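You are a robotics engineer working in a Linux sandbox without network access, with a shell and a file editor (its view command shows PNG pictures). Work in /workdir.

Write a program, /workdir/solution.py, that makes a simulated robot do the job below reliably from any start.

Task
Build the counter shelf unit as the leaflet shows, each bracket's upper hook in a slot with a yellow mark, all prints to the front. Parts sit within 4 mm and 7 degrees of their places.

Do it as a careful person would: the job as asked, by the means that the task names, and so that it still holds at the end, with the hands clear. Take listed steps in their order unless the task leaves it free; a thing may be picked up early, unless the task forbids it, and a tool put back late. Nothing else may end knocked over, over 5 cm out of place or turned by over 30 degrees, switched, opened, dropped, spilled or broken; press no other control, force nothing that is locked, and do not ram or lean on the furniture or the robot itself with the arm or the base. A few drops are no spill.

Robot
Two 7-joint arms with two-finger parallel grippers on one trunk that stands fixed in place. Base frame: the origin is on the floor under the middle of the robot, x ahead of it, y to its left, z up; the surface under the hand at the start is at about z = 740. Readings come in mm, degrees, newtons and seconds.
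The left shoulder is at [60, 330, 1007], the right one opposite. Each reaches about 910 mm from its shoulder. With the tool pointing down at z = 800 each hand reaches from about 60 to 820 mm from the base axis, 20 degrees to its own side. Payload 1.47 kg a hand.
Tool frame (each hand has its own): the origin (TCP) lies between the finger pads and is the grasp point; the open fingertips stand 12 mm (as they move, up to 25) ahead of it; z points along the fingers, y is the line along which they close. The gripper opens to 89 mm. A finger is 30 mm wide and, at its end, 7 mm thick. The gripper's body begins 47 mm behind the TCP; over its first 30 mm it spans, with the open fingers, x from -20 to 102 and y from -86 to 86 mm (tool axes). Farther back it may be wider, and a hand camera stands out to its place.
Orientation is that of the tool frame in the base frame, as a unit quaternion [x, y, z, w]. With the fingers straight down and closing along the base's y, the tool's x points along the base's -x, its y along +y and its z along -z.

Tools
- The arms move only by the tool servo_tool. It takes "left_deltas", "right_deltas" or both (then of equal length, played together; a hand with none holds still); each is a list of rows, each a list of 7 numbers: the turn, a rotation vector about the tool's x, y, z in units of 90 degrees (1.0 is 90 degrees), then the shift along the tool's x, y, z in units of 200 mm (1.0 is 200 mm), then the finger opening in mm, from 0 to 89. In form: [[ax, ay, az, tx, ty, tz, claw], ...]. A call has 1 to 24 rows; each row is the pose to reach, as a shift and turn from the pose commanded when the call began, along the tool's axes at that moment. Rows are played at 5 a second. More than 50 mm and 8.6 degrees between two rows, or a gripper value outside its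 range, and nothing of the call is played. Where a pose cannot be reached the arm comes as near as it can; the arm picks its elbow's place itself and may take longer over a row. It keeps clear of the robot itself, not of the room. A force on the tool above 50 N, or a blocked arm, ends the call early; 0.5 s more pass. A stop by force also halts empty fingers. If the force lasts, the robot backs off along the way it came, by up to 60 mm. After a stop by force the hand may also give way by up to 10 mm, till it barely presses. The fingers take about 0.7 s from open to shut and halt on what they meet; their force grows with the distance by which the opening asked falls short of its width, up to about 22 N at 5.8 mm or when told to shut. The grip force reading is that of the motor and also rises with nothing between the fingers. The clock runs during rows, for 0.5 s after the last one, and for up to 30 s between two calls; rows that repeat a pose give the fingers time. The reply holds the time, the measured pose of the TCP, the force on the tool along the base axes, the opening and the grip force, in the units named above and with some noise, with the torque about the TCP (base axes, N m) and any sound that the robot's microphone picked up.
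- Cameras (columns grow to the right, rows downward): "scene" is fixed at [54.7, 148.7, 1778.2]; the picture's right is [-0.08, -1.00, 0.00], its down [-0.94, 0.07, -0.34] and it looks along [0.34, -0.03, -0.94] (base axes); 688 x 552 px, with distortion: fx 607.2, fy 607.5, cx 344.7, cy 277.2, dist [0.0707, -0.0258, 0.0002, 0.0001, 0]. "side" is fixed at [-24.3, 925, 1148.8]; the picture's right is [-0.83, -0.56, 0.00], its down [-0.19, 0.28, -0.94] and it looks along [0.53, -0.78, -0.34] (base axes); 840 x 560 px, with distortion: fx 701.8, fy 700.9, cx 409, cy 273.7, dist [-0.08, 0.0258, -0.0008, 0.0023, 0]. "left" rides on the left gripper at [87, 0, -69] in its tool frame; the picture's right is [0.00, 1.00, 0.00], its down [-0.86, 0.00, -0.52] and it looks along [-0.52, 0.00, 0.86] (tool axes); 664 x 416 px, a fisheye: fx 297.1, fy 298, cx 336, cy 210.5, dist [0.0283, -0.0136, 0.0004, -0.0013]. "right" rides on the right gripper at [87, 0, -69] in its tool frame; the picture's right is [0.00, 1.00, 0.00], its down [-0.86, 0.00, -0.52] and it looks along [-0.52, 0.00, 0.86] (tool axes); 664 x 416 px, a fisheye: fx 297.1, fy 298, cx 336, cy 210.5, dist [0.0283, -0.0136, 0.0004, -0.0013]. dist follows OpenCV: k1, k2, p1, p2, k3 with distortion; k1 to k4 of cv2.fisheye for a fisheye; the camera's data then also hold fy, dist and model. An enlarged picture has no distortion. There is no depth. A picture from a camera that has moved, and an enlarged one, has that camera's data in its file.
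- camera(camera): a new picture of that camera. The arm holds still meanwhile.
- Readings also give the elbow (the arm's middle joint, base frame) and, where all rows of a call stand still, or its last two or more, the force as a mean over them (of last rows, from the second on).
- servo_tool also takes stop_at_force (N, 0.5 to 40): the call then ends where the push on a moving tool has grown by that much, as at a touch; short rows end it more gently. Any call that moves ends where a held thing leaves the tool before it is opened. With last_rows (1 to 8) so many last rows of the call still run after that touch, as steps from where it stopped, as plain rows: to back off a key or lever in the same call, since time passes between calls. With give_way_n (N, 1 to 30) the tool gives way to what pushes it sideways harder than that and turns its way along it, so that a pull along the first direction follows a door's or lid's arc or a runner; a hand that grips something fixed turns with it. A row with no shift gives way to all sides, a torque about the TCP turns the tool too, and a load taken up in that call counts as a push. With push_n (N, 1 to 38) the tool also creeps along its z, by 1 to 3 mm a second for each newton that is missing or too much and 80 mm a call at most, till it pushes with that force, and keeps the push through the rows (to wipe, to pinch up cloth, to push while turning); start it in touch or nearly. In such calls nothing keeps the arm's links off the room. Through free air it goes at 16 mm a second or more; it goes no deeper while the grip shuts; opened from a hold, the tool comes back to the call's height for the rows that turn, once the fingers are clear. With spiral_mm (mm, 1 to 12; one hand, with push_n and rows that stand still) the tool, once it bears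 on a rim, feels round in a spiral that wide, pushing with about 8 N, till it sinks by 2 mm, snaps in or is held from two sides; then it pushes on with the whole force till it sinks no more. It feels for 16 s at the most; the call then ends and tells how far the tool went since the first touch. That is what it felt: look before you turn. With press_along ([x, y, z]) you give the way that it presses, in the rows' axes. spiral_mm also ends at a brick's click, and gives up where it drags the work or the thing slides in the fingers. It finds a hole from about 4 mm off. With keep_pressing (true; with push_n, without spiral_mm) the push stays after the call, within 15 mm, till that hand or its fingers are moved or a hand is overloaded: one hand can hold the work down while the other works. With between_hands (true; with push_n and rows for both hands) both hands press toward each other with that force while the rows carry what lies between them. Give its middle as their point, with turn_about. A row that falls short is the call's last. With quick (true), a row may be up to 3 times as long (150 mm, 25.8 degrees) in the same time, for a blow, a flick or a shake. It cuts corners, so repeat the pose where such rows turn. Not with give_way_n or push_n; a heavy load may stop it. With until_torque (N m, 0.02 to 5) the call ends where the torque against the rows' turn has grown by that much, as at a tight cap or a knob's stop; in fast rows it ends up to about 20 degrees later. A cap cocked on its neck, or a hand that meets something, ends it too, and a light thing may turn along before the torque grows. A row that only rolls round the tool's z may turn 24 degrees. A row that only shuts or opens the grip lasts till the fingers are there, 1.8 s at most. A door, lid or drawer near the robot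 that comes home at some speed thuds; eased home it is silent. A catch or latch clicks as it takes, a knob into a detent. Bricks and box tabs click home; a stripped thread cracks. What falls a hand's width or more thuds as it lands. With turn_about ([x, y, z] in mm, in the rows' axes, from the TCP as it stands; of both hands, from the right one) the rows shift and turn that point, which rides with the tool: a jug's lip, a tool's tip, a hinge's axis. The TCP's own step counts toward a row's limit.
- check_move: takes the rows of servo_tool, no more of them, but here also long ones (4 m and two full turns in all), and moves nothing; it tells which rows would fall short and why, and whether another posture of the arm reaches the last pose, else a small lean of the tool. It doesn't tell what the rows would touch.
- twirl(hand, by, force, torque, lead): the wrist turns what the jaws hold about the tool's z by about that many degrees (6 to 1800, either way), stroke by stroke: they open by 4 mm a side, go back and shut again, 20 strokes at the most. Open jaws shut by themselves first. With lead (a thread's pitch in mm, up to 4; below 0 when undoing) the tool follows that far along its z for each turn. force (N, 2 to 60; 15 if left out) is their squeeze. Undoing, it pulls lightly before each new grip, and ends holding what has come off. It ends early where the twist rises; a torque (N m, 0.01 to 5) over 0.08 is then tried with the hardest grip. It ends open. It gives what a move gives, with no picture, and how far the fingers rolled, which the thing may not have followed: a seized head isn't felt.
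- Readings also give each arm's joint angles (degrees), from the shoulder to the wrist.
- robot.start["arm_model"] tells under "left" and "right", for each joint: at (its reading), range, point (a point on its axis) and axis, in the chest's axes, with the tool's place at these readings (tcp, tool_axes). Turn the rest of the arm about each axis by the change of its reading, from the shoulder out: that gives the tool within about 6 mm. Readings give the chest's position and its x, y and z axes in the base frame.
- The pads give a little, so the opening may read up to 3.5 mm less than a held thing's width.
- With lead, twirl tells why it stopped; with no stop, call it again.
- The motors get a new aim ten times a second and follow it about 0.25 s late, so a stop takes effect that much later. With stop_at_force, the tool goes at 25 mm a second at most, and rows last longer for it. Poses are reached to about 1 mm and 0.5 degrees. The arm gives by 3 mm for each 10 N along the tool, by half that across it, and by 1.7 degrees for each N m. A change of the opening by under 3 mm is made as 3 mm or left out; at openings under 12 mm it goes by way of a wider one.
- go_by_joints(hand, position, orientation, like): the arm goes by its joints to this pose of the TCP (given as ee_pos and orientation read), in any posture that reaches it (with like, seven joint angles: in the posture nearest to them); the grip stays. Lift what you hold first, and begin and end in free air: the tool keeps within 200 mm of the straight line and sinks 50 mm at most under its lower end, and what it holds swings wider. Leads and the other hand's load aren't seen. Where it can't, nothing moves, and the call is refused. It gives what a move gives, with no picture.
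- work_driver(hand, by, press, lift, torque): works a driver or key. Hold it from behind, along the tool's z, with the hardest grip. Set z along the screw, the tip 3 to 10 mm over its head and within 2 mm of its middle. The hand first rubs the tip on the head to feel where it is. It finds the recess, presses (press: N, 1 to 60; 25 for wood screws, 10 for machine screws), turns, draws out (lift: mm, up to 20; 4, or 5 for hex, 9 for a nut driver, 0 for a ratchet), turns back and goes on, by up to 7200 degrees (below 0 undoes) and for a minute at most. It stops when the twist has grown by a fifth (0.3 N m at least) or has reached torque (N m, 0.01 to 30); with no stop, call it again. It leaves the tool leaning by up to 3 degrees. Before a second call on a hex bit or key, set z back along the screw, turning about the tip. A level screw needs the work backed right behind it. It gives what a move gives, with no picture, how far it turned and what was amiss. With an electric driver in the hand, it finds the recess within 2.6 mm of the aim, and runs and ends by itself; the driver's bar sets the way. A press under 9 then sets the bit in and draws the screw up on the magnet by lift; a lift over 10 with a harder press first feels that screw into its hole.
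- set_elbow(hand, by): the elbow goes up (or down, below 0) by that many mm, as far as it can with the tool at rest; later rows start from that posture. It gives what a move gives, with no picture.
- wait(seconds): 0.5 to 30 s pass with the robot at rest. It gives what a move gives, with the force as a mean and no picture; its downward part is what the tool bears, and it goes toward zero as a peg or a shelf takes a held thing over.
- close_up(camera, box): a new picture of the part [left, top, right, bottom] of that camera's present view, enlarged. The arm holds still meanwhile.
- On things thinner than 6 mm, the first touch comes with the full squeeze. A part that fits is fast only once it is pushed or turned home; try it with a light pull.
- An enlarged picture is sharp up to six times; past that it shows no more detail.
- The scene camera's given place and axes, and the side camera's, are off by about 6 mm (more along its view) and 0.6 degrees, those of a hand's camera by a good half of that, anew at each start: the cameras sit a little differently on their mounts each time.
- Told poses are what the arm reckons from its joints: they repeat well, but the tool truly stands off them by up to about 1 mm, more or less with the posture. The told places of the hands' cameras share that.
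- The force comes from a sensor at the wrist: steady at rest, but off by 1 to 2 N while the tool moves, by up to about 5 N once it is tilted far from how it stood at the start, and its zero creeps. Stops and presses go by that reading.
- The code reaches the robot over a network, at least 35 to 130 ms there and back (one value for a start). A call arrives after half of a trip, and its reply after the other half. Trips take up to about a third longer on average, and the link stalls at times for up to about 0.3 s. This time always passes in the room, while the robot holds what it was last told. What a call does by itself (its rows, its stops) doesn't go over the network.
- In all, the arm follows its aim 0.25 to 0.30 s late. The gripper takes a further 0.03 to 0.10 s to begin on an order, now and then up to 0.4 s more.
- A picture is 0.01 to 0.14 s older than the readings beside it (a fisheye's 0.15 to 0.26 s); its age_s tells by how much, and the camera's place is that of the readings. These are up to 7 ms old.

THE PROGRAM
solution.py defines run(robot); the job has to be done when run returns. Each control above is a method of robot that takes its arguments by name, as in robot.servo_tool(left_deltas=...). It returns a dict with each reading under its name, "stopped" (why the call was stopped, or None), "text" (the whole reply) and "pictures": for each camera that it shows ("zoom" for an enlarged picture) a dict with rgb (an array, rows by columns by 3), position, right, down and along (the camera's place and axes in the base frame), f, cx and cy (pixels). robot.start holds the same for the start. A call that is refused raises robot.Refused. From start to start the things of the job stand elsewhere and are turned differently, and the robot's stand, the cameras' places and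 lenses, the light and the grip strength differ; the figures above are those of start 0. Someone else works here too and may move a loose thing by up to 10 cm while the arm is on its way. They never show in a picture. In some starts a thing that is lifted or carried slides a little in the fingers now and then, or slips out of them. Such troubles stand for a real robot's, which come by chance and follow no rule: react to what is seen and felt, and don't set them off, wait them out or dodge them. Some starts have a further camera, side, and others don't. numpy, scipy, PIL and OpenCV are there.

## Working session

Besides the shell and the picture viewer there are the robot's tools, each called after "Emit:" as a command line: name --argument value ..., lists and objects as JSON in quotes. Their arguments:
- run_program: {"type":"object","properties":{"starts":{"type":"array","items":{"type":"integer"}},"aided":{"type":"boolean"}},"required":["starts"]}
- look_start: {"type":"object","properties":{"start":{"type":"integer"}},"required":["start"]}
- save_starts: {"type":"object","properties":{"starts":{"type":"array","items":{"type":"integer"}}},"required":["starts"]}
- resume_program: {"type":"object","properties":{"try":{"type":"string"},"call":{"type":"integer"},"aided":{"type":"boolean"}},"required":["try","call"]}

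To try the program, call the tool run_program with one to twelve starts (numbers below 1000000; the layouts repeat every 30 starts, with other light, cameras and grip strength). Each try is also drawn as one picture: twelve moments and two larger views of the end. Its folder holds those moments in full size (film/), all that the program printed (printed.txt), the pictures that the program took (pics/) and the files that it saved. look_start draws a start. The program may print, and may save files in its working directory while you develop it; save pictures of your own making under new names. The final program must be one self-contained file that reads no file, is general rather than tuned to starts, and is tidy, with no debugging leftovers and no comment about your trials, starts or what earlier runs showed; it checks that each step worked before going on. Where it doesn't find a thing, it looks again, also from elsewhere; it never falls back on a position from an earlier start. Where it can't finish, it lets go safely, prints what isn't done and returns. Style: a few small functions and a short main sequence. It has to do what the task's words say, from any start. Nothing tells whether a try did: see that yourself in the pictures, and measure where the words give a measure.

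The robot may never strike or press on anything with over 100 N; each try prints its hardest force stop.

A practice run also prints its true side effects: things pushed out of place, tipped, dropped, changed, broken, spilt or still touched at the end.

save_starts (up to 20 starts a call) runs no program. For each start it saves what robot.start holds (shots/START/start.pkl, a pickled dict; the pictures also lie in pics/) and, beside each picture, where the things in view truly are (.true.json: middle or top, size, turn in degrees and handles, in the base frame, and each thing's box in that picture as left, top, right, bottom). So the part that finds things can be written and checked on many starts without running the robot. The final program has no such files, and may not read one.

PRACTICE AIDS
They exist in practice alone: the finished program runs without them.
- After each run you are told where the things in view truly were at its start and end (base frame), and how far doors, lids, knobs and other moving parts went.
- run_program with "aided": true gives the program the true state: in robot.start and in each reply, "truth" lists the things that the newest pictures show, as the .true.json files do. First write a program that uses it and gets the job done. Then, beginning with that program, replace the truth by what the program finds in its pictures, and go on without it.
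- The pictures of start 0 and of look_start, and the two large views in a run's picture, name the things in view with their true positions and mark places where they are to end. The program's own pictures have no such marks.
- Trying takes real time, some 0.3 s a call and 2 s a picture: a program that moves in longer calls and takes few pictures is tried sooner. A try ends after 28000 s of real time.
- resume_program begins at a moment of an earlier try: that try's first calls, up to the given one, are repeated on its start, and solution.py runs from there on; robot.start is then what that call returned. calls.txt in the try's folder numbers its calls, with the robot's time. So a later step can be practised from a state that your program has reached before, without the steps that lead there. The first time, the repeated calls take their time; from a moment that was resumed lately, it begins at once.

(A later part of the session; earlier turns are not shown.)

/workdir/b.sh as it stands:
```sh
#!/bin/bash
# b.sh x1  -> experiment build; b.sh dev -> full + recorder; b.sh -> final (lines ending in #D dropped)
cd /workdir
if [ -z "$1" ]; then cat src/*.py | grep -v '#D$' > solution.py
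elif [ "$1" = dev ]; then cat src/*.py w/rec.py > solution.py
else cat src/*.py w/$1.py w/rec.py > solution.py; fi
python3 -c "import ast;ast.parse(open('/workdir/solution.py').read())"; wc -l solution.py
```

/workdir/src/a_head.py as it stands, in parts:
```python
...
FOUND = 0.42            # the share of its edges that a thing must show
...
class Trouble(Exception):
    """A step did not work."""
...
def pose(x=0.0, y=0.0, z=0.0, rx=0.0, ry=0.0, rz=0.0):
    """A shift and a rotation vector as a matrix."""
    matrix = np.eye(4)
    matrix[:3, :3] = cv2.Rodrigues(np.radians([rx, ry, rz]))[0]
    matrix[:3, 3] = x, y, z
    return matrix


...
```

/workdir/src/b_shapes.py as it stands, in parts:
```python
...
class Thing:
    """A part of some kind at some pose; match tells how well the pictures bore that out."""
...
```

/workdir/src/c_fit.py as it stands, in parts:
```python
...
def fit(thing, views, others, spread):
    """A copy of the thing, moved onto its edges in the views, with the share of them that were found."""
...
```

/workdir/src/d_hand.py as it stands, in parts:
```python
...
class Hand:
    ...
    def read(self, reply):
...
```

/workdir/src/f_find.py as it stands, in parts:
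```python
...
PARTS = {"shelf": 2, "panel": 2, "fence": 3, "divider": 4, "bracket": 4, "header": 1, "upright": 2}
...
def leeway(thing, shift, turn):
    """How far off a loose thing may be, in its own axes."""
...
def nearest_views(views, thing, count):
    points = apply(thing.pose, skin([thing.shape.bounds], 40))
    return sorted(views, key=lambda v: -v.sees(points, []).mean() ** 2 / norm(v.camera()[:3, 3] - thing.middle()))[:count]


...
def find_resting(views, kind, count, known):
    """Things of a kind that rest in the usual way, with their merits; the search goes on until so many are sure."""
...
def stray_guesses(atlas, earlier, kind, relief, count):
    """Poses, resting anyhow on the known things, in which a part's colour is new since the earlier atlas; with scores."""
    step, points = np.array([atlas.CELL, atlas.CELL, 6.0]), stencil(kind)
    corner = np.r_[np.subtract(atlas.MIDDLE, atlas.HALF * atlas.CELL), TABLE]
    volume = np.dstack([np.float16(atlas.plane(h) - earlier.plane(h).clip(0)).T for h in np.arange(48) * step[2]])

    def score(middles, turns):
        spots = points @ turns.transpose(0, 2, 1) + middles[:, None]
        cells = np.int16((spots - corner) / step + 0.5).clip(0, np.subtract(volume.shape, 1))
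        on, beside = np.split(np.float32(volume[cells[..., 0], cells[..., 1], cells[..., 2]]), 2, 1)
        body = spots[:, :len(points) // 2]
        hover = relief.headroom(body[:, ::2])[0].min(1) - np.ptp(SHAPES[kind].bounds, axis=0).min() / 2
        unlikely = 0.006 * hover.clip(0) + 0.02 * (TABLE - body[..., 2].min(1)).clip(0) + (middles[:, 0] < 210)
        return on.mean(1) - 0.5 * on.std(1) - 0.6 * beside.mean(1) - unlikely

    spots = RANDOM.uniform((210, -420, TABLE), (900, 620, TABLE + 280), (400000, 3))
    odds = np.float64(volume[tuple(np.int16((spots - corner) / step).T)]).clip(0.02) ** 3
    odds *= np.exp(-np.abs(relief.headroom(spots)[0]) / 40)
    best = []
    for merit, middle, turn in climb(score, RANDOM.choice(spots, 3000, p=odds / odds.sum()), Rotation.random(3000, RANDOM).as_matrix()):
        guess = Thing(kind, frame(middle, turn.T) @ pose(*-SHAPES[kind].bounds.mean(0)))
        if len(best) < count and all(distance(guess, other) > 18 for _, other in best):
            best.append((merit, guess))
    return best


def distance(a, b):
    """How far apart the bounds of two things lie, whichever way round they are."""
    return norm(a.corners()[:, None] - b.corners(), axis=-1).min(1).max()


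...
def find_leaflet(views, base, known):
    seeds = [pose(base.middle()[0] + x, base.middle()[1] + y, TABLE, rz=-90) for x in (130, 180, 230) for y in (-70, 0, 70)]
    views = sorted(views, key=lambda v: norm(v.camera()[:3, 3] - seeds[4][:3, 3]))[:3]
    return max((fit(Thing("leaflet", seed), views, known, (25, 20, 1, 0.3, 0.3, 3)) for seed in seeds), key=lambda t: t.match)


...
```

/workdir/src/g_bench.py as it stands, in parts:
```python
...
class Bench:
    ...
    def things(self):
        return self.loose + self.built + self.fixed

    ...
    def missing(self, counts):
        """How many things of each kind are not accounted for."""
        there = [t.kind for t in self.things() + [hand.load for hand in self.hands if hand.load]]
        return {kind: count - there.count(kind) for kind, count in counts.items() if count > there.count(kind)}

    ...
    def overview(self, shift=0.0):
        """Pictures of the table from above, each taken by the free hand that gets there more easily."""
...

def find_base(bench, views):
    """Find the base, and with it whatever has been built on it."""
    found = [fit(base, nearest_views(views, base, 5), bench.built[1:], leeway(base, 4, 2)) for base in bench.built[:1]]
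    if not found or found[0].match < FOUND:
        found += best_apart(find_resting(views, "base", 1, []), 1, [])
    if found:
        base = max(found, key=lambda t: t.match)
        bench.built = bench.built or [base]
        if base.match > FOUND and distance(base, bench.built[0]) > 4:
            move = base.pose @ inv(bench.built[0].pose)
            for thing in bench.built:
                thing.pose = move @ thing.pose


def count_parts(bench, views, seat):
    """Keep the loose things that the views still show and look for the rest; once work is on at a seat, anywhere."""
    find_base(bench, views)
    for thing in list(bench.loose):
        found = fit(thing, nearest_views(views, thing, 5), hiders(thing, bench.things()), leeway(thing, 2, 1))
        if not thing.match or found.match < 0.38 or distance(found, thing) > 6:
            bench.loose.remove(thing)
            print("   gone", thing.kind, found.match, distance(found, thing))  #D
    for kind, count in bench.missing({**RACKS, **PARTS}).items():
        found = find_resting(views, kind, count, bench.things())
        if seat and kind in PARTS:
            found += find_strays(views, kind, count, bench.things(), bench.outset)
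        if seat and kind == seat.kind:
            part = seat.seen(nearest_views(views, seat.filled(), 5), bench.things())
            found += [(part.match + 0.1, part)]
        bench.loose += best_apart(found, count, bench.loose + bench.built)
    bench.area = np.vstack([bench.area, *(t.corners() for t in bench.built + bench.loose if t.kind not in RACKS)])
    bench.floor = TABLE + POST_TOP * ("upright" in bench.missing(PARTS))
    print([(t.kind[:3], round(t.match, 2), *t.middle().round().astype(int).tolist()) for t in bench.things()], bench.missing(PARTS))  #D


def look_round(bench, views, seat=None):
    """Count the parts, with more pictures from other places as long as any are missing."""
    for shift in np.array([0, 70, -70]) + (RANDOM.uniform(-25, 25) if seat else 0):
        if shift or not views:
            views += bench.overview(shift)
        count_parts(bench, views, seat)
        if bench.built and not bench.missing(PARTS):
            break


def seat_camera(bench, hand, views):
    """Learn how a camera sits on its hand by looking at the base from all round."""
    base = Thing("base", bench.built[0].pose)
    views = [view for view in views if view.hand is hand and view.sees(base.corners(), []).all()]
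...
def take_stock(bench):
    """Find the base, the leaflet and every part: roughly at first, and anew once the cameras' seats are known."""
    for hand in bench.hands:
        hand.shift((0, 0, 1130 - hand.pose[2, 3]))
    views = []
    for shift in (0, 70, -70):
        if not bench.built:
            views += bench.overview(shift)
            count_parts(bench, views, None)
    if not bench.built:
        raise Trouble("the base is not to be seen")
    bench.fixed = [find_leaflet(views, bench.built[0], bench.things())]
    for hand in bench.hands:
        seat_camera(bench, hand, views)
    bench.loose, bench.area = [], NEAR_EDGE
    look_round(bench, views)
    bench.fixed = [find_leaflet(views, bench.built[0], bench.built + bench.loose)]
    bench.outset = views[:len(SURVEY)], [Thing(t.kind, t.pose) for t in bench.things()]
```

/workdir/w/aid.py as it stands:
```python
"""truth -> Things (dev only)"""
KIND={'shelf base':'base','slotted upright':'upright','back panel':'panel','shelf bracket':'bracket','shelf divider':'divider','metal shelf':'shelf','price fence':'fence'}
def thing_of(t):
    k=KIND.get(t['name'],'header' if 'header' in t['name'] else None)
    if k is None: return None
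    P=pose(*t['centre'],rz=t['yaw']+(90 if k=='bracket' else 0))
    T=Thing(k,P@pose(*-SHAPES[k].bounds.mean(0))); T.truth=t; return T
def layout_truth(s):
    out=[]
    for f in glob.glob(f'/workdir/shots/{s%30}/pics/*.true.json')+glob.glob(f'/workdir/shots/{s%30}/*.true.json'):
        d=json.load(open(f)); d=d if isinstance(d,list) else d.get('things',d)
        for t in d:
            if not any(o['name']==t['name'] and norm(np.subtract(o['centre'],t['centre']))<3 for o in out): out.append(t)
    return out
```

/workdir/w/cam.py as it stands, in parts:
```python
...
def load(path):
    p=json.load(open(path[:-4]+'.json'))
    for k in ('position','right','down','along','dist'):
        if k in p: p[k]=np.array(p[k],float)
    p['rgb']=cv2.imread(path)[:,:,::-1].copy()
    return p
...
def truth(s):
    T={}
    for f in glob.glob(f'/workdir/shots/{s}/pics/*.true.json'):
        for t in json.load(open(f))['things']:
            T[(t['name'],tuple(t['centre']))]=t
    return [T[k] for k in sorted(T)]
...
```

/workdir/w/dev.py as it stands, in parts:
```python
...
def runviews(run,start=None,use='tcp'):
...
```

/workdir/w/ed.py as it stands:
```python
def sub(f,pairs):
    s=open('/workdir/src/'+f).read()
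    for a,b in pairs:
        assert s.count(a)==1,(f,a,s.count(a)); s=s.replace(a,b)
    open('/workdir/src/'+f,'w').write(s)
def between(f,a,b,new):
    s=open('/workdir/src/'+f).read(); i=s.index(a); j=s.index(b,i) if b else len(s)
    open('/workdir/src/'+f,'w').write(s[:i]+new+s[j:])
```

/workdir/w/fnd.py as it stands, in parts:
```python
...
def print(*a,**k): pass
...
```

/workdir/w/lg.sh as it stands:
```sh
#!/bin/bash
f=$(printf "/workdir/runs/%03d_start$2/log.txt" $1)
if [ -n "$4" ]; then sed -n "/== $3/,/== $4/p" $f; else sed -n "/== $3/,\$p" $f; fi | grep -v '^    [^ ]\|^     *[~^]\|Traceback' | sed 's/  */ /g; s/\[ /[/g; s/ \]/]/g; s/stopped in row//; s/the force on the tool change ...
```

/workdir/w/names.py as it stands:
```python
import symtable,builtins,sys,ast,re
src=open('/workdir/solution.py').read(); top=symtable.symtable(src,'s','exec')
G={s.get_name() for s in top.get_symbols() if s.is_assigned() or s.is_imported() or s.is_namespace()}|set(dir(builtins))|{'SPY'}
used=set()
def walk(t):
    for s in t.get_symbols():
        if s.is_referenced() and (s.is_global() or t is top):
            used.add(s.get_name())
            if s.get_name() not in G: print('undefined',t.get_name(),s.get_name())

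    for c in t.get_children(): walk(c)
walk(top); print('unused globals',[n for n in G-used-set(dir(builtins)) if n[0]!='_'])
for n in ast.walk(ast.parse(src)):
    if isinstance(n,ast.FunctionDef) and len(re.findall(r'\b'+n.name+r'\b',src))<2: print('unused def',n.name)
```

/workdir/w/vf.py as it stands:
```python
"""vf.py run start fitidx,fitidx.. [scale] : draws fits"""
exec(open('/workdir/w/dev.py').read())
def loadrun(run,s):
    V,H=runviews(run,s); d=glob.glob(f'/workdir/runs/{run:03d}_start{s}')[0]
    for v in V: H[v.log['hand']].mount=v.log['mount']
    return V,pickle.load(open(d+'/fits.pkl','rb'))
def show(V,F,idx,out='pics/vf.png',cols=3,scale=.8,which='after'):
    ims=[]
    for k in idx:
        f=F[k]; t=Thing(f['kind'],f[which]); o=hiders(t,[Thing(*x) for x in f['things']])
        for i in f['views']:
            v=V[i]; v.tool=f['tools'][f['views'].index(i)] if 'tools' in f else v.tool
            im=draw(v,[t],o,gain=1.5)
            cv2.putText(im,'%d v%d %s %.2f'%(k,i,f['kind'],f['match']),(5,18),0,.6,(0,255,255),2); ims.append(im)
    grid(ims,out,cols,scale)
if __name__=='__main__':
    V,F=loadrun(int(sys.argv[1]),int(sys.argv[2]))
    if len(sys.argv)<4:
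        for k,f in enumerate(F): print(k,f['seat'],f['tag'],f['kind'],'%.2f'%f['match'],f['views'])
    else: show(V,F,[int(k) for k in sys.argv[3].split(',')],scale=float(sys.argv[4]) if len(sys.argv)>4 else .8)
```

```bash
cd /workdir && cat > /tmp/e1.py <<'E'
exec(open('/workdir/w/ed.py').read())
between('g_bench.py','def find_base(','def count_parts','''def find_base(views):
    """The base, or None.  It is judged by each picture alone, since the cameras' seats may not be known yet."""
    def merit(base):
        return np.mean([fit(base, [view], [], leeway(base, 4, 2)).match for view in nearest_views(views, base, 5)])

    best = sorted(find_resting(views, "base", 1, []), key=lambda found: -found[0])[:5]
    print("   base", [(round(merit(t), 2), t.pose[:2, 3]) for _, t in best])  #D
    score, base = max(((merit(base), base) for _, base in best), key=lambda found: found[0], default=(0, None))
    return base if score > FOUND else None


def follow_base(bench, views):
    """If the base has been moved, so has whatever is built on it."""
    base = bench.built[0]
    found = fit(base, nearest_views(views, base, 5), bench.built[1:], leeway(base, 4, 2))
    if found.match < FOUND and (guess := find_base(views)):
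        move = guess.pose @ inv(base.pose)
        riders = [Thing(t.kind, move @ t.pose) for t in bench.built[1:]]
        found = fit(guess, nearest_views(views, guess, 5), riders, leeway(guess, 2, 1))
    if found.match > FOUND and distance(found, base) > 4:
        move = found.pose @ inv(base.pose)
        for thing in bench.built:
            thing.pose = move @ thing.pose


''')
sub('g_bench.py',[('    find_base(bench, views)\n','    follow_base(bench, views)\n'),
('if bench.built and not bench.missing(PARTS):','if not bench.missing(PARTS):'),
('''        if not bench.built:
            views += bench.overview(shift)
            count_parts(bench, views, None)
    if not bench.built:
        raise Trouble("the base is not to be seen")
    bench.fixed = [find_leaflet(views, bench.built[0], bench.things())]
''','''        views += bench.overview(shift)
        if base := find_base(views):
            break
    else:
        raise Trouble("the base is not to be seen")
    bench.built = [base]
    count_parts(bench, views, None)
    bench.fixed = [find_leaflet(views, base, bench.things())]
'''),
('find_leaflet(views, bench.built[0], bench.built + bench.loose)','find_leaflet(views, base, bench.built + bench.loose)')])
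E
python3 /tmp/e1.py; cat > w/t6.py <<'E'
__name__='x'; NMAX=10; exec(open('/workdir/w/vf.py').read()); exec(open('/workdir/w/aid.py').read()); import time,os
for d in sorted(glob.glob('/workdir/runs/030_*')):
    run,s=int(d.split('/')[-1][:3]),int(d.split('start')[-1]); V,H=runviews(run,s)
    T=[thing_of(t) for t in pickle.load(open(d+'/truth.pkl','rb'))]; B=[t for t in T if t.kind=='base'][0]
    t=find_base(V); print(s,norm(t.pose[:3,3]-B.pose[:3,3]).round(),flush=True)
E
OMP_NUM_THREADS=1 python3 w/t6.py | sed 's/np.float64//g; s/array//g'
```

```text
   base [((0.54), ([547.62,  65.81])), ((0.36), ([551.66,  68.1 ])), ((0.26), ([606.03, 412.91])), ((0.26), ([609.15, 411.72])), ((0.26), ([715.47,  70.62]))]
100 4.0
   base [((0.58), ([554.72, 124.9 ])), ((0.34), ([555.63, 124.87])), ((0.21), ([386.28,  88.71])), ((0.2), ([ 535.13, -378.87])), ((0.18), ([ 534.09, -378.9 ]))]
101 1.0
   base [((0.59), ([545.77, 148.02])), ((0.35), ([545.89, 147.74])), ((0.18), ([ 535.38, -331.55])), ((0.2), ([ 531.31, -331.96])), ((0.2), ([682.01, 579.29]))]
106 4.0
   base [((0.56), ([551.48, 130.43])), ((0.34), ([552.55, 130.63])), ((0.25), ([655.32, 451.73])), ((0.21), ([ 539.25, -380.21])), ((0.22), ([660.87, 598.97]))]
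107 5.0
   base [((0.53), ([539.9 , 201.97])), ((0.35), ([539.02, 201.13])), ((0.27), ([744.42,   7.42])), ((0.24), ([ 631.83, -370.99])), ((0.2), ([764.34, 540.19]))]
120 4.0
   base [((0.56), ([529.24, 129.63])), ((0.34), ([528.74, 130.79])), ((0.28), ([741.55,  44.31])), ((0.26), ([ 900.57, -368.12])), ((0.21), ([ 630.18, -368.78]))]
133 2.0
   base [((0.52), ([616.89, 217.6 ])), ((0.34), ([613.82, 218.76])), ((0.23), ([796.22,  58.45])), ((0.24), ([285.95, 144.44])), ((0.27), ([287.4 , 193.44]))]
138 4.0
   base [((0.43), ([374.02, 358.53])), ((0.6), ([529.91,  57.58])), ((0.36), ([375.84, 354.01])), ((0.39), ([252.59, 355.3 ])), ((0.32), ([462.96, 385.18]))]
141 7.0
   base [((0.57), ([657.67,  73.44])), ((0.39), ([658.09,  73.31])), ((0.22), ([ 676.74, -409.44])), ((0.2), ([ 676.41, -401.8 ])), ((0.19), ([694.17, 545.7 ]))]
143 4.0
   base [((0.56), ([584.83, 116.71])), ((0.33), ([582.49, 115.82])), ((0.31), ([269.76, 386.17])), ((0.29), ([516.91, 398.17])), ((0.29), ([791.15,  52.55]))]
93 2.0
   base [((0.57), ([565.9 ,  53.19])), ((0.34), ([564.43,  53.61])), ((0.23), ([ 670.96, -408.76])), ((0.22), ([ 671.41, -409.3 ])), ((0.2), ([266.38,  99.06]))]
98 5.0
```

```bash
cd /workdir && cat > /tmp/e1.py <<'E'
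exec(open('/workdir/w/ed.py').read())
sub('g_bench.py',[('''    if found.match < FOUND and (guess := find_base(views)):''','''    if found.match < FOUND and (guess := find_base(views)) and distance(guess, base) < 180:'''),
('''    print("   base", [(round(merit(t), 2), t.pose[:2, 3]) for _, t in best])  #D
''','')])
E
python3 /tmp/e1.py; ./b.sh dev; python3 w/names.py; rm -rf runs/030_start{120,133,138,143,98,107,93,101}/pics; df -h /workdir | tail -1
```

```text
1831 solution.py
unused globals []
unused def __getattr__
/dev/vda        252G  4.9G   77G   7% /
```

Emit:
run_program --starts '[120,133,138,143,98,107,100,93,101,145,142]' --aided true

```text
start 120: the program ran to its end; ended at 1205 s after 698 calls; force stops 0; side effects: none; picture: runs/031_start120/film.png
truly, at the start (base frame, mm): shelf base middle [544.0, 154.0, 761.0], turned 8.0 degrees; slotted upright middle [651.0, -86.0, 856.0], turned 101.0 degrees; back panel middle [418.0, -147.0, 794.0], turned -90.0 degrees; slotted upright middle [655.0, -214.0, 856.0], turned -4.0 degrees; back panel middle [473.0, -147.0, 794.0], turned -90.0 degrees; shelf bracket middle [303.0, 199.0, 765.0], turned -95.0 degrees; shelf divider middle [318.0, 230.0, 764.0], turned -5.0 degrees; shelf bracket middle [298.0, 137.0, 765.0], turned -95.0 degrees; shelf divider middle [313.0, 168.0, 764.0], turned -5.0 degrees; metal shelf middle [292.0, 381.0, 757.0], turned -94.0 degrees; price fence middle [322.0, -147.0, 761.0], turned -90.0 degrees; shelf bracket middle [293.0, 76.0, 765.0], turned -95.0 degrees; shelf divider middle [308.0, 106.0, 764.0], turned -5.0 degrees; shelf bracket middle [288.0, 14.0, 765.0], turned -95.0 degrees; shelf divider middle [303.0, 44.0, 764.0],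 turned -5.0 degrees; metal shelf middle [460.0, 406.0, 757.0], turned -91.0 degrees
truly, at the end (base frame, mm): shelf base middle [544.0, 154.0, 761.0], turned 8.0 degrees; slotted upright middle [641.0, 217.0, 864.0], turned 8.0 degrees; back panel middle [538.0, 201.0, 928.0], turned -171.0 degrees; slotted upright middle [434.0, 186.0, 864.0], turned 8.0 degrees; back panel middle [536.0, 201.0, 831.0], turned 8.0 degrees; shelf bracket middle [303.0, 199.0, 765.0], turned -95.0 degrees; shelf divider middle [318.0, 229.0, 764.0], turned -4.0 degrees; shelf bracket middle [442.0, 137.0, 836.0], turned 8.0 degrees; shelf divider middle [313.0, 167.0, 764.0], turned -4.0 degrees; metal shelf middle [469.0, -90.0, 774.0], turned -49.0 degrees; price fence middle [553.0, 98.0, 778.0], turned 8.0 degrees; shelf bracket middle [293.0, 76.0, 765.0], turned -95.0 degrees; shelf divider middle [308.0, 106.0, 764.0], turned -4.0 degrees; shelf bracket middle [649.0, 168.0, 836.0], turned 9.0 degrees; shelf divider middle [303.0, 44.0, 764.0], turned -4.0 degrees; metal shelf middle [431.0, 343.0, 757.0], turned -94.0 degrees

start 133: the program ran to its end; ended at 2534 s after 1594 calls; force stops 0; side effects: none; picture: runs/031_start133/film.png
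truly, at the start (base frame, mm): shelf base middle [532.0, 80.0, 761.0], turned 3.0 degrees; slotted upright middle [622.0, -70.0, 856.0], turned 61.0 degrees; back panel middle [424.0, -153.0, 794.0], turned -90.0 degrees; slotted upright middle [242.0, -142.0, 856.0], turned -57.0 degrees; back panel middle [479.0, -153.0, 794.0], turned -90.0 degrees; shelf bracket middle [293.0, 186.0, 765.0], turned -89.0 degrees; shelf divider middle [305.0, 217.0, 764.0], turned 1.0 degrees; shelf bracket middle [294.0, 124.0, 765.0], turned -89.0 degrees; shelf divider middle [307.0, 156.0, 764.0], turned 1.0 degrees; metal shelf middle [304.0, 407.0, 757.0], turned -83.0 degrees; price fence middle [329.0, -153.0, 761.0], turned -90.0 degrees; shelf bracket middle [295.0, 62.0, 765.0], turned -89.0 degrees; shelf divider middle [308.0, 94.0, 764.0], turned 1.0 degrees; shelf bracket middle [297.0, 0.0, 765.0], turned -89.0 degrees; shelf divider middle [309.0, 32.0, 764.0], turned 1.0 degrees; metal shelf middle [430.0, 408.0, 757.0], turned -88.0 degrees
truly, at the end (base frame, mm): shelf base middle [532.0, 80.0, 761.0], turned 3.0 degrees; slotted upright middle [634.0, 132.0, 864.0], turned 3.0 degrees; back panel middle [529.0, 126.0, 928.0], turned -177.0 degrees; slotted upright middle [424.0, 121.0, 864.0], turned 3.0 degrees; back panel middle [528.0, 127.0, 831.0], turned 3.0 degrees; shelf bracket middle [428.0, 70.0, 924.0], turned 4.0 degrees; shelf divider middle [496.0, 70.0, 883.0], turned 93.0 degrees; shelf bracket middle [426.0, 71.0, 836.0], turned 3.0 degrees; shelf divider middle [498.0, 68.0, 971.0], turned -86.0 degrees; metal shelf middle [533.0, 68.0, 950.0], turned 4.0 degrees; price fence middle [535.0, 22.0, 778.0], turned 3.0 degrees; shelf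 bracket middle [636.0, 83.0, 836.0], turned 3.0 degrees; shelf divider middle [567.0, 73.0, 971.0], turned 94.0 degrees; shelf bracket middle [637.0, 82.0, 924.0], turned 4.0 degrees; shelf divider middle [567.0, 73.0, 883.0], turned -87.0 degrees; metal shelf middle [532.0, 69.0, 862.0], turned 3.0 degrees

start 138: the program ran to its end; ended at 2172 s after 1306 calls; force stops 0; side effects: none; picture: runs/031_start138/film.png
truly, at the start (base frame, mm): shelf base middle [585.0, 178.0, 761.0], turned -35.0 degrees; slotted upright middle [707.0, -36.0, 856.0], turned -58.0 degrees; back panel middle [467.0, -97.0, 794.0], turned -90.0 degrees; slotted upright middle [658.0, -36.0, 856.0], turned 114.0 degrees; back panel middle [522.0, -97.0, 794.0], turned -90.0 degrees; shelf bracket middle [343.0, 236.0, 765.0], turned -86.0 degrees; shelf divider middle [354.0, 268.0, 764.0], turned 4.0 degrees; shelf bracket middle [347.0, 174.0, 765.0], turned -86.0 degrees; shelf divider middle [358.0, 206.0, 764.0], turned 4.0 degrees; metal shelf middle [364.0, 439.0, 757.0], turned -88.0 degrees; price fence middle [372.0, -97.0, 761.0], turned -90.0 degrees; shelf bracket middle [351.0, 112.0, 765.0], turned -86.0 degrees; shelf divider middle [362.0, 144.0, 764.0], turned 4.0 degrees; shelf bracket middle [355.0, 50.0, 765.0], turned -86.0 degrees; shelf divider middle [366.0, 82.0, 764.0], turned 4.0 degrees; metal shelf middle [487.0, 439.0, 757.0], turned -86.0 degrees
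truly, at the end (base frame, mm): shelf base middle [585.0, 178.0, 761.0], turned -35.0 degrees; slotted upright middle [698.0, 155.0, 864.0], turned -35.0 degrees; back panel middle [613.0, 216.0, 831.0], turned -35.0 degrees; slotted upright middle [527.0, 277.0, 864.0], turned -35.0 degrees; back panel middle [611.0, 215.0, 928.0], turned -35.0 degrees; shelf bracket middle [670.0, 114.0, 924.0], turned -35.0 degrees; shelf divider middle [354.0, 268.0, 764.0], turned 4.0 degrees; shelf bracket middle [498.0, 236.0, 836.0], turned -35.0 degrees; shelf divider middle [358.0, 206.0, 764.0], turned 4.0 degrees; metal shelf middle [456.0, 461.0, 757.0], turned -88.0 degrees; price fence middle [552.0, 131.0, 778.0], turned -35.0 degrees; shelf bracket middle [498.0, 235.0, 924.0], turned -35.0 degrees; shelf divider middle [610.0, 151.0, 883.0], turned -125.0 degrees; shelf bracket middle [671.0, 114.0, 836.0], turned -35.0 degrees; shelf divider middle [553.0, 191.0, 883.0], turned -125.0 degrees; metal shelf middle [580.0, 169.0, 862.0], turned -35.0 degrees

start 143: the program ran to its end; ended at 2975 s after 1630 calls; force stops 0; side effects: su bracket2 on the floor; picture: runs/031_start143/film.png
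truly, at the start (base frame, mm): shelf base middle [610.0, 66.0, 761.0], turned -76.0 degrees; slotted upright middle [818.0, -182.0, 856.0], turned 105.0 degrees; back panel middle [480.0, -200.0, 794.0], turned -91.0 degrees; slotted upright middle [737.0, -195.0, 856.0], turned 48.0 degrees; back panel middle [535.0, -201.0, 794.0], turned -91.0 degrees; shelf bracket middle [389.0, 135.0, 765.0], turned -101.0 degrees; shelf divider middle [408.0, 163.0, 764.0], turned -11.0 degrees; shelf bracket middle [377.0, 74.0, 765.0], turned -101.0 degrees; shelf divider middle [396.0, 103.0, 764.0], turned -11.0 degrees; metal shelf middle [356.0, 335.0, 757.0], turned -82.0 degrees; price fence middle [385.0, -199.0, 761.0], turned -91.0 degrees; shelf bracket middle [365.0, 13.0, 765.0], turned -101.0 degrees; shelf divider middle [384.0, 42.0, 764.0], turned -11.0 degrees; shelf bracket middle [353.0, -47.0, 765.0], turned -101.0 degrees; shelf divider middle [372.0, -19.0, 764.0], turned -11.0 degrees; metal shelf middle [484.0, 342.0, 757.0], turned -92.0 degrees
truly, at the end (base frame, mm): shelf base middle [610.0, 66.0, 761.0], turned -76.0 degrees; slotted upright middle [682.0, -25.0, 864.0], turned -76.0 degrees; back panel middle [656.0, 76.0, 928.0], turned -76.0 degrees; slotted upright middle [630.0, 179.0, 864.0], turned -76.0 degrees; back panel middle [657.0, 77.0, 831.0], turned -76.0 degrees; shelf bracket middle [582.0, 167.0, 836.0], turned -76.0 degrees; shelf divider middle [408.0, 163.0, 764.0], turned -11.0 degrees; shelf bracket middle [634.0, -36.0, 836.0], turned -76.0 degrees; shelf divider middle [396.0, 102.0, 764.0], turned -11.0 degrees; metal shelf middle [600.0, 62.0, 862.0], turned -76.0 degrees; price fence middle [555.0, 52.0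, 778.0], turned -76.0 degrees; shelf bracket middle [129.0, -104.0, 28.0], turned -66.0 degrees; shelf divider middle [611.0, 29.0, 883.0], turned -166.0 degrees; shelf bracket middle [582.0, 166.0, 924.0], turned -76.0 degrees; shelf divider middle [594.0, 98.0, 883.0], turned -166.0 degrees; metal shelf middle [484.0, 342.0, 757.0], turned -92.0 degrees

start 98: the program ran to its end; ended at 1989 s after 1119 calls; force stops 0; side effects: none; picture: runs/031_start98/film.png
truly, at the start (base frame, mm): shelf base middle [521.0, 53.0, 761.0], turned -87.0 degrees; slotted upright middle [460.0, -332.0, 856.0], turned 69.0 degrees; back panel middle [468.0, -197.0, 794.0], turned -90.0 degrees; slotted upright middle [651.0, -237.0, 856.0], turned 96.0 degrees; back panel middle [523.0, -197.0, 794.0], turned -90.0 degrees; shelf bracket middle [335.0, 144.0, 765.0], turned -85.0 degrees; shelf divider middle [345.0, 176.0, 764.0], turned 5.0 degrees; shelf bracket middle [341.0, 82.0, 765.0], turned -85.0 degrees; shelf divider middle [351.0, 115.0, 764.0], turned 5.0 degrees; metal shelf middle [363.0, 349.0, 757.0], turned -94.0 degrees; price fence middle [372.0, -197.0, 761.0], turned -90.0 degrees; shelf bracket middle [346.0, 20.0, 765.0], turned -85.0 degrees; shelf divider middle [356.0, 53.0, 764.0], turned 5.0 degrees; shelf bracket middle [351.0, -41.0, 765.0], turned -85.0 degrees; shelf divider middle [362.0, -9.0, 764.0], turned 5.0 degrees; metal shelf middle [516.0, 317.0, 757.0], turned -90.0 degrees
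truly, at the end (base frame, mm): shelf base middle [521.0, 53.0, 761.0], turned -87.0 degrees; slotted upright middle [564.0, 160.0, 864.0], turned -87.0 degrees; back panel middle [569.0, 55.0, 928.0], turned -88.0 degrees; slotted upright middle [573.0, -50.0, 864.0], turned -87.0 degrees; back panel middle [569.0, 56.0, 831.0], turned -87.0 degrees; shelf bracket middle [283.0, -179.0, 761.0], turned -157.0 degrees; shelf divider middle [345.0, 176.0, 764.0], turned 5.0 degrees; shelf bracket middle [341.0, 82.0, 765.0], turned -85.0 degrees; shelf divider middle [351.0, 114.0, 764.0], turned 5.0 degrees; metal shelf middle [363.0, 349.0, 757.0], turned -94.0 degrees; price fence middle [463.0, 51.0, 778.0], turned -87.0 degrees; shelf bracket middle [346.0, 20.0, 765.0], turned -85.0 degrees; shelf divider middle [356.0, 52.0, 764.0], turned 5.0 degrees; shelf bracket middle [351.0, -41.0, 765.0], turned -85.0 degrees; shelf divider middle [362.0, -9.0, 764.0], turned 5.0 degrees; metal shelf middle [516.0, 317.0, 757.0], turned -90.0 degrees

start 107: the program ran to its end; ended at 1111 s after 631 calls; force stops 0; side effects: none; picture: runs/031_start107/film.png
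truly, at the start (base frame, mm): shelf base middle [504.0, 121.0, 761.0], turned -85.0 degrees; slotted upright middle [652.0, 33.0, 856.0], turned 180.0 degrees; back panel middle [406.0, -142.0, 794.0], turned -90.0 degrees; slotted upright middle [597.0, -49.0, 856.0], turned 101.0 degrees; back panel middle [461.0, -142.0, 794.0], turned -90.0 degrees; shelf bracket middle [293.0, 217.0, 765.0], turned -91.0 degrees; shelf divider middle [306.0, 249.0, 764.0], turned -1.0 degrees; shelf bracket middle [292.0, 155.0, 765.0], turned -91.0 degrees; shelf divider middle [306.0, 187.0, 764.0], turned -1.0 degrees; metal shelf middle [329.0, 410.0, 757.0], turned -93.0 degrees; price fence middle [311.0, -141.0, 761.0], turned -90.0 degrees; shelf bracket middle [291.0, 93.0, 765.0], turned -91.0 degrees; shelf divider middle [305.0, 125.0, 764.0], turned -1.0 degrees; shelf bracket middle [290.0, 31.0, 765.0], turned -91.0 degrees; shelf divider middle [304.0, 63.0, 764.0], turned -1.0 degrees; metal shelf middle [505.0, 389.0, 757.0], turned -70.0 degrees
truly, at the end (base frame, mm): shelf base middle [504.0, 121.0, 761.0], turned -85.0 degrees; slotted upright middle [560.0, 21.0, 864.0], turned -85.0 degrees; back panel middle [550.0, 124.0, 928.0], turned 95.0 degrees; slotted upright middle [541.0, 230.0, 864.0], turned -85.0 degrees; back panel middle [551.0, 126.0, 831.0], turned 95.0 degrees; shelf bracket middle [293.0, 217.0, 765.0], turned -91.0 degrees; shelf divider middle [306.0, 248.0, 764.0], turned -1.0 degrees; shelf bracket middle [511.0, 16.0, 836.0], turned -85.0 degrees; shelf divider middle [305.0, 186.0, 764.0], turned -1.0 degrees; metal shelf middle [329.0, 410.0, 757.0], turned -93.0 degrees; price fence middle [304.0, -141.0, 761.0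], turned -90.0 degrees; shelf bracket middle [492.0, 226.0, 836.0], turned -85.0 degrees; shelf divider middle [305.0, 124.0, 764.0], turned -1.0 degrees; shelf bracket middle [290.0, 31.0, 765.0], turned -91.0 degrees; shelf divider middle [304.0, 62.0, 764.0], turned -1.0 degrees; metal shelf middle [456.0, -85.0, 775.0], turned 130.0 degrees

start 100: the program ran to its end; ended at 2267 s after 1372 calls; force stops 0; side effects: none; picture: runs/031_start100/film.png
truly, at the start (base frame, mm): shelf base middle [503.0, 58.0, 761.0], turned -82.0 degrees; slotted upright middle [624.0, -156.0, 856.0], turned -178.0 degrees; back panel middle [418.0, -197.0, 794.0], turned -90.0 degrees; slotted upright middle [235.0, -305.0, 856.0], turned -70.0 degrees; back panel middle [473.0, -197.0, 794.0], turned -90.0 degrees; shelf bracket middle [336.0, 139.0, 765.0], turned -90.0 degrees; shelf divider middle [349.0, 170.0, 764.0], turned 0.0 degrees; shelf bracket middle [336.0, 77.0, 765.0], turned -90.0 degrees; shelf divider middle [349.0, 108.0, 764.0], turned 0.0 degrees; metal shelf middle [295.0, 334.0, 757.0], turned -91.0 degrees; price fence middle [322.0, -197.0, 761.0], turned -90.0 degrees; shelf bracket middle [336.0, 15.0, 765.0], turned -90.0 degrees; shelf divider middle [349.0, 46.0, 764.0], turned 0.0 degrees; shelf bracket middle [336.0, -47.0, 765.0], turned -90.0 degrees; shelf divider middle [349.0, -16.0, 764.0], turned 0.0 degrees; metal shelf middle [459.0, 324.0, 757.0], turned -98.0 degrees
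truly, at the end (base frame, mm): shelf base middle [503.0, 58.0, 761.0], turned -82.0 degrees; slotted upright middle [564.0, -40.0, 864.0], turned -82.0 degrees; back panel middle [550.0, 63.0, 831.0], turned 98.0 degrees; slotted upright middle [535.0, 168.0, 864.0], turned -82.0 degrees; back panel middle [548.0, 64.0, 928.0], turned -82.0 degrees; shelf bracket middle [360.0, 236.0, 741.0], turned 160.0 degrees; shelf divider middle [349.0, 170.0, 764.0], turned 0.0 degrees; shelf bracket middle [486.0, 162.0, 836.0], turned -82.0 degrees; shelf divider middle [501.0, 22.0, 883.0], turned 8.0 degrees; metal shelf middle [492.0, 57.0, 862.0], turned -82.0 degrees; price fence middle [322.0, -197.0, 761.0], turned -90.0 degrees; shelf bracket middle [485.0, 161.0, 924.0], turned -82.0 degrees; shelf divider middle [491.0, 92.0, 883.0], turned 8.0 degrees; shelf bracket middle [515.0, -47.0, 836.0], turned -82.0 degrees; shelf divider middle [349.0, -16.0, 764.0], turned 0.0 degrees; metal shelf middle [469.0, 352.0, 757.0], turned -98.0 degrees

start 93: the program ran to its end; ended at 2215 s after 1344 calls; force stops 0; side effects: none; picture: runs/031_start93/film.png
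truly, at the start (base frame, mm): shelf base middle [581.0, 69.0, 761.0], turned -6.0 degrees; slotted upright middle [674.0, -48.0, 856.0], turned 19.0 degrees; back panel middle [468.0, -147.0, 794.0], turned -90.0 degrees; slotted upright middle [290.0, -128.0, 856.0], turned -107.0 degrees; back panel middle [523.0, -147.0, 794.0], turned -90.0 degrees; shelf bracket middle [362.0, 198.0, 765.0], turned -90.0 degrees; shelf divider middle [375.0, 229.0, 764.0], turned 0.0 degrees; shelf bracket middle [362.0, 136.0, 765.0], turned -90.0 degrees; shelf divider middle [375.0, 167.0, 764.0], turned 0.0 degrees; metal shelf middle [349.0, 385.0, 757.0], turned -93.0 degrees; price fence middle [372.0, -147.0, 761.0], turned -90.0 degrees; shelf bracket middle [362.0, 74.0, 765.0], turned -90.0 degrees; shelf divider middle [375.0, 105.0, 764.0], turned 0.0 degrees; shelf bracket middle [362.0, 12.0, 765.0], turned -90.0 degrees; shelf divider middle [375.0, 43.0, 764.0], turned 0.0 degrees; metal shelf middle [481.0, 398.0, 757.0], turned -98.0 degrees
truly, at the end (base frame, mm): shelf base middle [580.0, 69.0, 761.0], turned -6.0 degrees; slotted upright middle [690.0, 105.0, 864.0], turned -6.0 degrees; back panel middle [585.0, 114.0, 928.0], turned -6.0 degrees; slotted upright middle [481.0, 126.0, 864.0], turned -6.0 degrees; back panel middle [586.0, 116.0, 831.0], turned -6.0 degrees; shelf bracket middle [475.0, 77.0, 836.0], turned -6.0 degrees; shelf divider middle [544.0, 65.0, 971.0], turned 85.0 degrees; shelf bracket middle [684.0, 56.0, 836.0], turned -6.0 degrees; shelf divider middle [546.0, 65.0, 883.0], turned -96.0 degrees; metal shelf middle [579.0, 58.0, 950.0], turned -5.0 degrees; price fence middle [575.0, 12.0, 778.0], turned -6.0 degrees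; shelf bracket middle [476.0, 76.0, 924.0], turned -6.0 degrees; shelf divider middle [614.0, 58.0, 971.0], turned -95.0 degrees; shelf bracket middle [686.0, 55.0, 924.0], turned -6.0 degrees; shelf divider middle [615.0, 57.0, 883.0], turned 85.0 degrees; metal shelf middle [580.0, 58.0, 862.0], turned -6.0 degrees

start 101: the program ran to its end; ended at 2575 s after 1489 calls; force stops 0; side effects: none; picture: runs/031_start101/film.png
truly, at the start (base frame, mm): shelf base middle [507.0, 125.0, 761.0], turned -90.0 degrees; slotted upright middle [410.0, 82.0, 856.0], turned 77.0 degrees; back panel middle [409.0, -145.0, 794.0], turned -88.0 degrees; slotted upright middle [643.0, -41.0, 856.0], turned 139.0 degrees; back panel middle [464.0, -143.0, 794.0], turned -88.0 degrees; shelf bracket middle [309.0, 189.0, 765.0], turned -92.0 degrees; shelf divider middle [323.0, 220.0, 764.0], turned -2.0 degrees; shelf bracket middle [306.0, 127.0, 765.0], turned -92.0 degrees; shelf divider middle [320.0, 158.0, 764.0], turned -2.0 degrees; metal shelf middle [320.0, 405.0, 757.0], turned -95.0 degrees; price fence middle [314.0, -148.0, 761.0], turned -88.0 degrees; shelf bracket middle [303.0, 65.0, 765.0], turned -92.0 degrees; shelf divider middle [318.0, 96.0, 764.0], turned -2.0 degrees; shelf bracket middle [301.0, 3.0, 765.0], turned -92.0 degrees; shelf divider middle [315.0, 34.0, 764.0], turned -2.0 degrees; metal shelf middle [471.0, 380.0, 757.0], turned -92.0 degrees
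truly, at the end (base frame, mm): shelf base middle [507.0, 125.0, 761.0], turned -90.0 degrees; slotted upright middle [554.0, 230.0, 864.0], turned -90.0 degrees; back panel middle [554.0, 126.0, 831.0], turned -90.0 degrees; slotted upright middle [554.0, 20.0, 864.0], turned -90.0 degrees; back panel middle [553.0, 126.0, 928.0], turned 90.0 degrees; shelf bracket middle [504.0, 20.0, 924.0], turned -90.0 degrees; shelf divider middle [501.0, 90.0, 883.0], turned 0.0 degrees; shelf bracket middle [505.0, 231.0, 836.0], turned -90.0 degrees; shelf divider middle [320.0, 157.0, 764.0], turned -2.0 degrees; metal shelf middle [497.0, 126.0, 862.0], turned -90.0 degrees; price fence middle [450.0, 125.0, 778.0], turned -90.0 degrees; shelf bracket middle [505.0, 21.0, 836.0], turned -90.0 degrees; shelf divider middle [318.0, 95.0, 764.0], turned -2.0 degrees; shelf bracket middle [504.0, 231.0, 924.0], turned -90.0 degrees; shelf divider middle [500.0, 161.0, 883.0], turned -180.0 degrees; metal shelf middle [481.0, 432.0, 757.0], turned -92.0 degrees

start 145: the program ran to its end; ended at 2216 s after 1381 calls; force stops 0; side effects: none; picture: runs/031_start145/film.png
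truly, at the start (base frame, mm): shelf base middle [589.0, 150.0, 761.0], turned -179.0 degrees; slotted upright middle [593.0, 13.0, 856.0], turned -143.0 degrees; back panel middle [481.0, -143.0, 794.0], turned -92.0 degrees; slotted upright middle [740.0, -150.0, 856.0], turned 110.0 degrees; back panel middle [536.0, -145.0, 794.0], turned -92.0 degrees; shelf bracket middle [344.0, 215.0, 765.0], turned -83.0 degrees; shelf divider middle [354.0, 248.0, 764.0], turned 7.0 degrees; shelf bracket middle [351.0, 153.0, 765.0], turned -83.0 degrees; shelf divider middle [361.0, 186.0, 764.0], turned 7.0 degrees; metal shelf middle [379.0, 400.0, 757.0], turned -90.0 degrees; price fence middle [386.0, -139.0, 761.0], turned -92.0 degrees; shelf bracket middle [359.0, 92.0, 765.0], turned -83.0 degrees; shelf divider middle [368.0, 125.0, 764.0], turned 7.0 degrees; shelf bracket middle [366.0, 30.0, 765.0], turned -83.0 degrees; shelf divider middle [375.0, 63.0, 764.0], turned 7.0 degrees; metal shelf middle [507.0, 404.0, 757.0], turned -95.0 degrees
truly, at the end (base frame, mm): shelf base middle [589.0, 150.0, 761.0], turned -179.0 degrees; slotted upright middle [695.0, 104.0, 864.0], turned -179.0 degrees; back panel middle [591.0, 102.0, 831.0], turned -179.0 degrees; slotted upright middle [485.0, 102.0, 864.0], turned -179.0 degrees; back panel middle [589.0, 104.0, 928.0], turned 1.0 degrees; shelf bracket middle [485.0, 152.0, 924.0], turned -180.0 degrees; shelf divider middle [625.0, 158.0, 883.0], turned 91.0 degrees; shelf bracket middle [695.0, 154.0, 924.0], turned -180.0 degrees; shelf divider middle [624.0, 159.0, 971.0], turned 91.0 degrees; metal shelf middle [589.0, 162.0, 950.0], turned -179.0 degrees; price fence middle [589.0, 207.0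, 778.0], turned -179.0 degrees; shelf bracket middle [484.0, 151.0, 836.0], turned -180.0 degrees; shelf divider middle [554.0, 159.0, 971.0], turned -90.0 degrees; shelf bracket middle [695.0, 153.0, 836.0], turned -179.0 degrees; shelf divider middle [554.0, 158.0, 883.0], turned -89.0 degrees; metal shelf middle [589.0, 161.0, 862.0], turned -179.0 degrees

start 142: the program ran to its end; ended at 631 s after 383 calls; force stops 0; side effects: su panel0 is still touched; picture: runs/031_start142/film.png
truly, at the start (base frame, mm): shelf base middle [544.0, 214.0, 761.0], turned 62.0 degrees; slotted upright middle [659.0, 12.0, 856.0], turned -73.0 degrees; back panel middle [417.0, -47.0, 794.0], turned -90.0 degrees; slotted upright middle [602.0, -58.0, 856.0], turned 133.0 degrees; back panel middle [472.0, -47.0, 794.0], turned -90.0 degrees; shelf bracket middle [294.0, 295.0, 765.0], turned -86.0 degrees; shelf divider middle [305.0, 327.0, 764.0], turned 4.0 degrees; shelf bracket middle [298.0, 233.0, 765.0], turned -86.0 degrees; shelf divider middle [309.0, 266.0, 764.0], turned 4.0 degrees; metal shelf middle [309.0, 486.0, 757.0], turned -82.0 degrees; price fence middle [322.0, -47.0, 761.0], turned -90.0 degrees; shelf bracket middle [302.0, 171.0, 765.0], turned -86.0 degrees; shelf divider middle [313.0, 204.0, 764.0], turned 4.0 degrees; shelf bracket middle [306.0, 110.0, 765.0], turned -86.0 degrees; shelf divider middle [317.0, 142.0, 764.0], turned 4.0 degrees; metal shelf middle [463.0, 508.0, 757.0], turned -89.0 degrees
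truly, at the end (base frame, mm): shelf base middle [544.0, 214.0, 761.0], turned 62.0 degrees; slotted upright middle [550.0, 330.0, 864.0], turned 62.0 degrees; back panel middle [405.0, 16.0, 1143.0], turned 26.0 degrees; slotted upright middle [452.0, 144.0, 864.0], turned 62.0 degrees; back panel middle [472.0, -47.0, 794.0], turned -90.0 degrees; shelf bracket middle [294.0, 295.0, 765.0], turned -86.0 degrees; shelf divider middle [305.0, 327.0, 764.0], turned 4.0 degrees; shelf bracket middle [298.0, 233.0, 765.0], turned -86.0 degrees; shelf divider middle [309.0, 266.0, 764.0], turned 4.0 degrees; metal shelf middle [309.0, 486.0, 757.0], turned -82.0 degrees; price fence middle [595.0, 188.0, 778.0], turned 62.0 degrees; shelf bracket middle [302.0, 171.0, 765.0], turned -86.0 degrees; shelf divider middle [313.0, 204.0, 764.0], turned 4.0 degrees; shelf bracket middle [306.0, 110.0, 765.0], turned -86.0 degrees; shelf divider middle [317.0, 142.0, 764.0], turned 4.0 degrees; metal shelf middle [463.0, 508.0, 757.0], turned -89.0 degrees
```

```bash
cd /workdir; grep -n "^[a-zA-Z ,]*: \|^calls\|Error\|is built" runs/031_*/log.txt | sed 's/runs\/031_start//; s/\/log.txt//; s/Still to be set.*//' | cut -c1-150
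```

```text
100:119:lower left bracket: the bracket slipped from the fingers
100:192:lower shelf: the shelf is not where it was
100:300:upper right bracket: no bracket is within reach
100:314:upper right bracket: no bracket is within reach
100:318:upper right bracket: no bracket is within reach
100:322:upper right bracket: no bracket is within reach
100:326:upper right bracket: no bracket is within reach
100:330:upper right bracket: no bracket is within reach
100:334:upper right bracket: no bracket is within reach
100:338:upper right bracket: no bracket is within reach
100:340:calls 1372 sim 2266.9 real 2833 cpu 308
101:209:lower shelf: the shelf is not where it was
101:371:upper shelf: no shelf is within reach
101:385:upper shelf: no shelf is within reach
101:389:upper shelf: no shelf is within reach
101:403:upper shelf: no shelf is within reach
101:417:upper shelf: no shelf is within reach
101:431:upper shelf: no shelf is within reach
101:435:upper shelf: no shelf is within reach
101:439:upper shelf: no shelf is within reach
101:441:calls 1489 sim 2575.2 real 3172 cpu 313
107:160:lower shelf: the shelf cannot be handed over
107:161:lower shelf: the shelf cannot be handed over
107:162:lower shelf: the shelf cannot be handed over
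107:163:lower shelf: the shelf cannot be handed over
107:164:lower shelf: the shelf cannot be handed over
107:165:lower shelf: the shelf cannot be handed over
107:166:lower shelf: the shelf cannot be handed over
107:167:lower shelf: the shelf cannot be handed over
107:171:calls 631 sim 1111.3 real 1548 cpu 136
120:170:lower shelf: the shelf is not where it was
120:191:lower shelf: the shelf cannot be handed over
120:192:lower shelf: the shelf cannot be handed over
120:193:lower shelf: the shelf cannot be handed over
120:194:lower shelf: the shelf cannot be handed over
120:195:lower shelf: the shelf cannot be handed over
120:196:lower shelf: the shelf cannot be handed over
120:197:lower shelf: the shelf cannot be handed over
120:200:calls 698 sim 1204.9 real 1634 cpu 154
133:209:lower fence: the fence has slid too far in the fingers
133:212:lower fence: the fence is not to be seen in the fingers
133:216:lower fence: the fence is not where it was
133:234:lower fence: the fence has slid too far in the fingers
133:237:lower fence: the fence is not to be seen in the fingers
133:240:lower fence: the fence is not to be seen in the fingers
133:456:The shelf unit is built.
133:457:calls 1594 sim 2534.3 real 3311 cpu 229
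138:288:upper shelf: the shelf is not where it was
138:302:upper shelf: the shelf is not where it was
138:316:upper shelf: no shelf is within reach
138:320:upper shelf: no shelf is within reach
138:324:upper shelf: no shelf is within reach
138:328:upper shelf: no shelf is within reach
138:332:upper shelf: no shelf is within reach
138:336:upper shelf: no shelf is within reach
138:338:calls 1306 sim 2172.3 real 2683 cpu 222
142:72:lower panel: no free path
142:74:lower panel: the robot refused: it found no way there; nothing moved
142:76:lower panel: the robot refused: it found no way there; nothing moved
142:78:lower panel: the robot refused: it found no way there; nothing moved
142:80:lower panel: the robot refused: it found no way there; nothing moved
142:82:lower panel: the robot refused: it found no way there; nothing moved
142:84:lower panel: the robot refused: it found no way there; nothing moved
142:86:lower panel: the robot refused: it found no way there; nothing moved
142:89:The hands could not be cleared: the robot refused: it found no way there; nothing moved.
142:90:calls 375 sim 630.9 real 999 cpu 107
143:59:bottom fence: the fence slipped from the fingers
143:72:bottom fence: the fence is not where it was
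143:352:upper right bracket: the bracket slipped from the fingers
143:375:upper right bracket: the bracket is not where it was
143:399:upper right bracket: no bracket is within reach
143:433:upper right bracket: the bracket is not where it was
143:450:upper right bracket: the bracket is not where it was
143:464:upper right bracket: no bracket is within reach
143:479:upper right bracket: the bracket is not where it was
143:493:upper right bracket: no bracket is within reach
143:495:calls 1630 sim 2975.3 real 3839 cpu 517
145:398:The shelf unit is built.
145:400:calls 1381 sim 2215.7 real 2907 cpu 198
93:373:The shelf unit is built.
93:374:calls 1344 sim 2215.1 real 2842 cpu 172
98:73:lower panel: the panel has slid too far in the fingers
98:84:lower panel: the panel has slid too far in the fingers
98:101:lower panel: the panel has slid too far in the fingers
98:117:lower panel: the panel has slid too far in the fingers
98:130:lower panel: the panel has slid too far in the fingers
98:132:lower panel: the robot refused: it found no way there; nothing moved
98:144:lower panel: the panel has slid too far in the fingers
98:197:lower left bracket: the bracket slipped from the fingers
98:210:lower left bracket: the bracket is not where it was
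98:236:lower left bracket: the bracket has slid too far in the fingers
98:239:lower left bracket: the bracket is not to be seen in the fingers
98:242:lower left bracket: the bracket is not to be seen in the fingers
98:245:lower left bracket: the bracket is not to be seen in the fingers
98:248:lower left bracket: the bracket is not to be seen in the fingers
98:251:lower left bracket: the bracket is not to be seen in the fingers
98:254:calls 1118 sim 1989.3 real 2804 cpu 252
```

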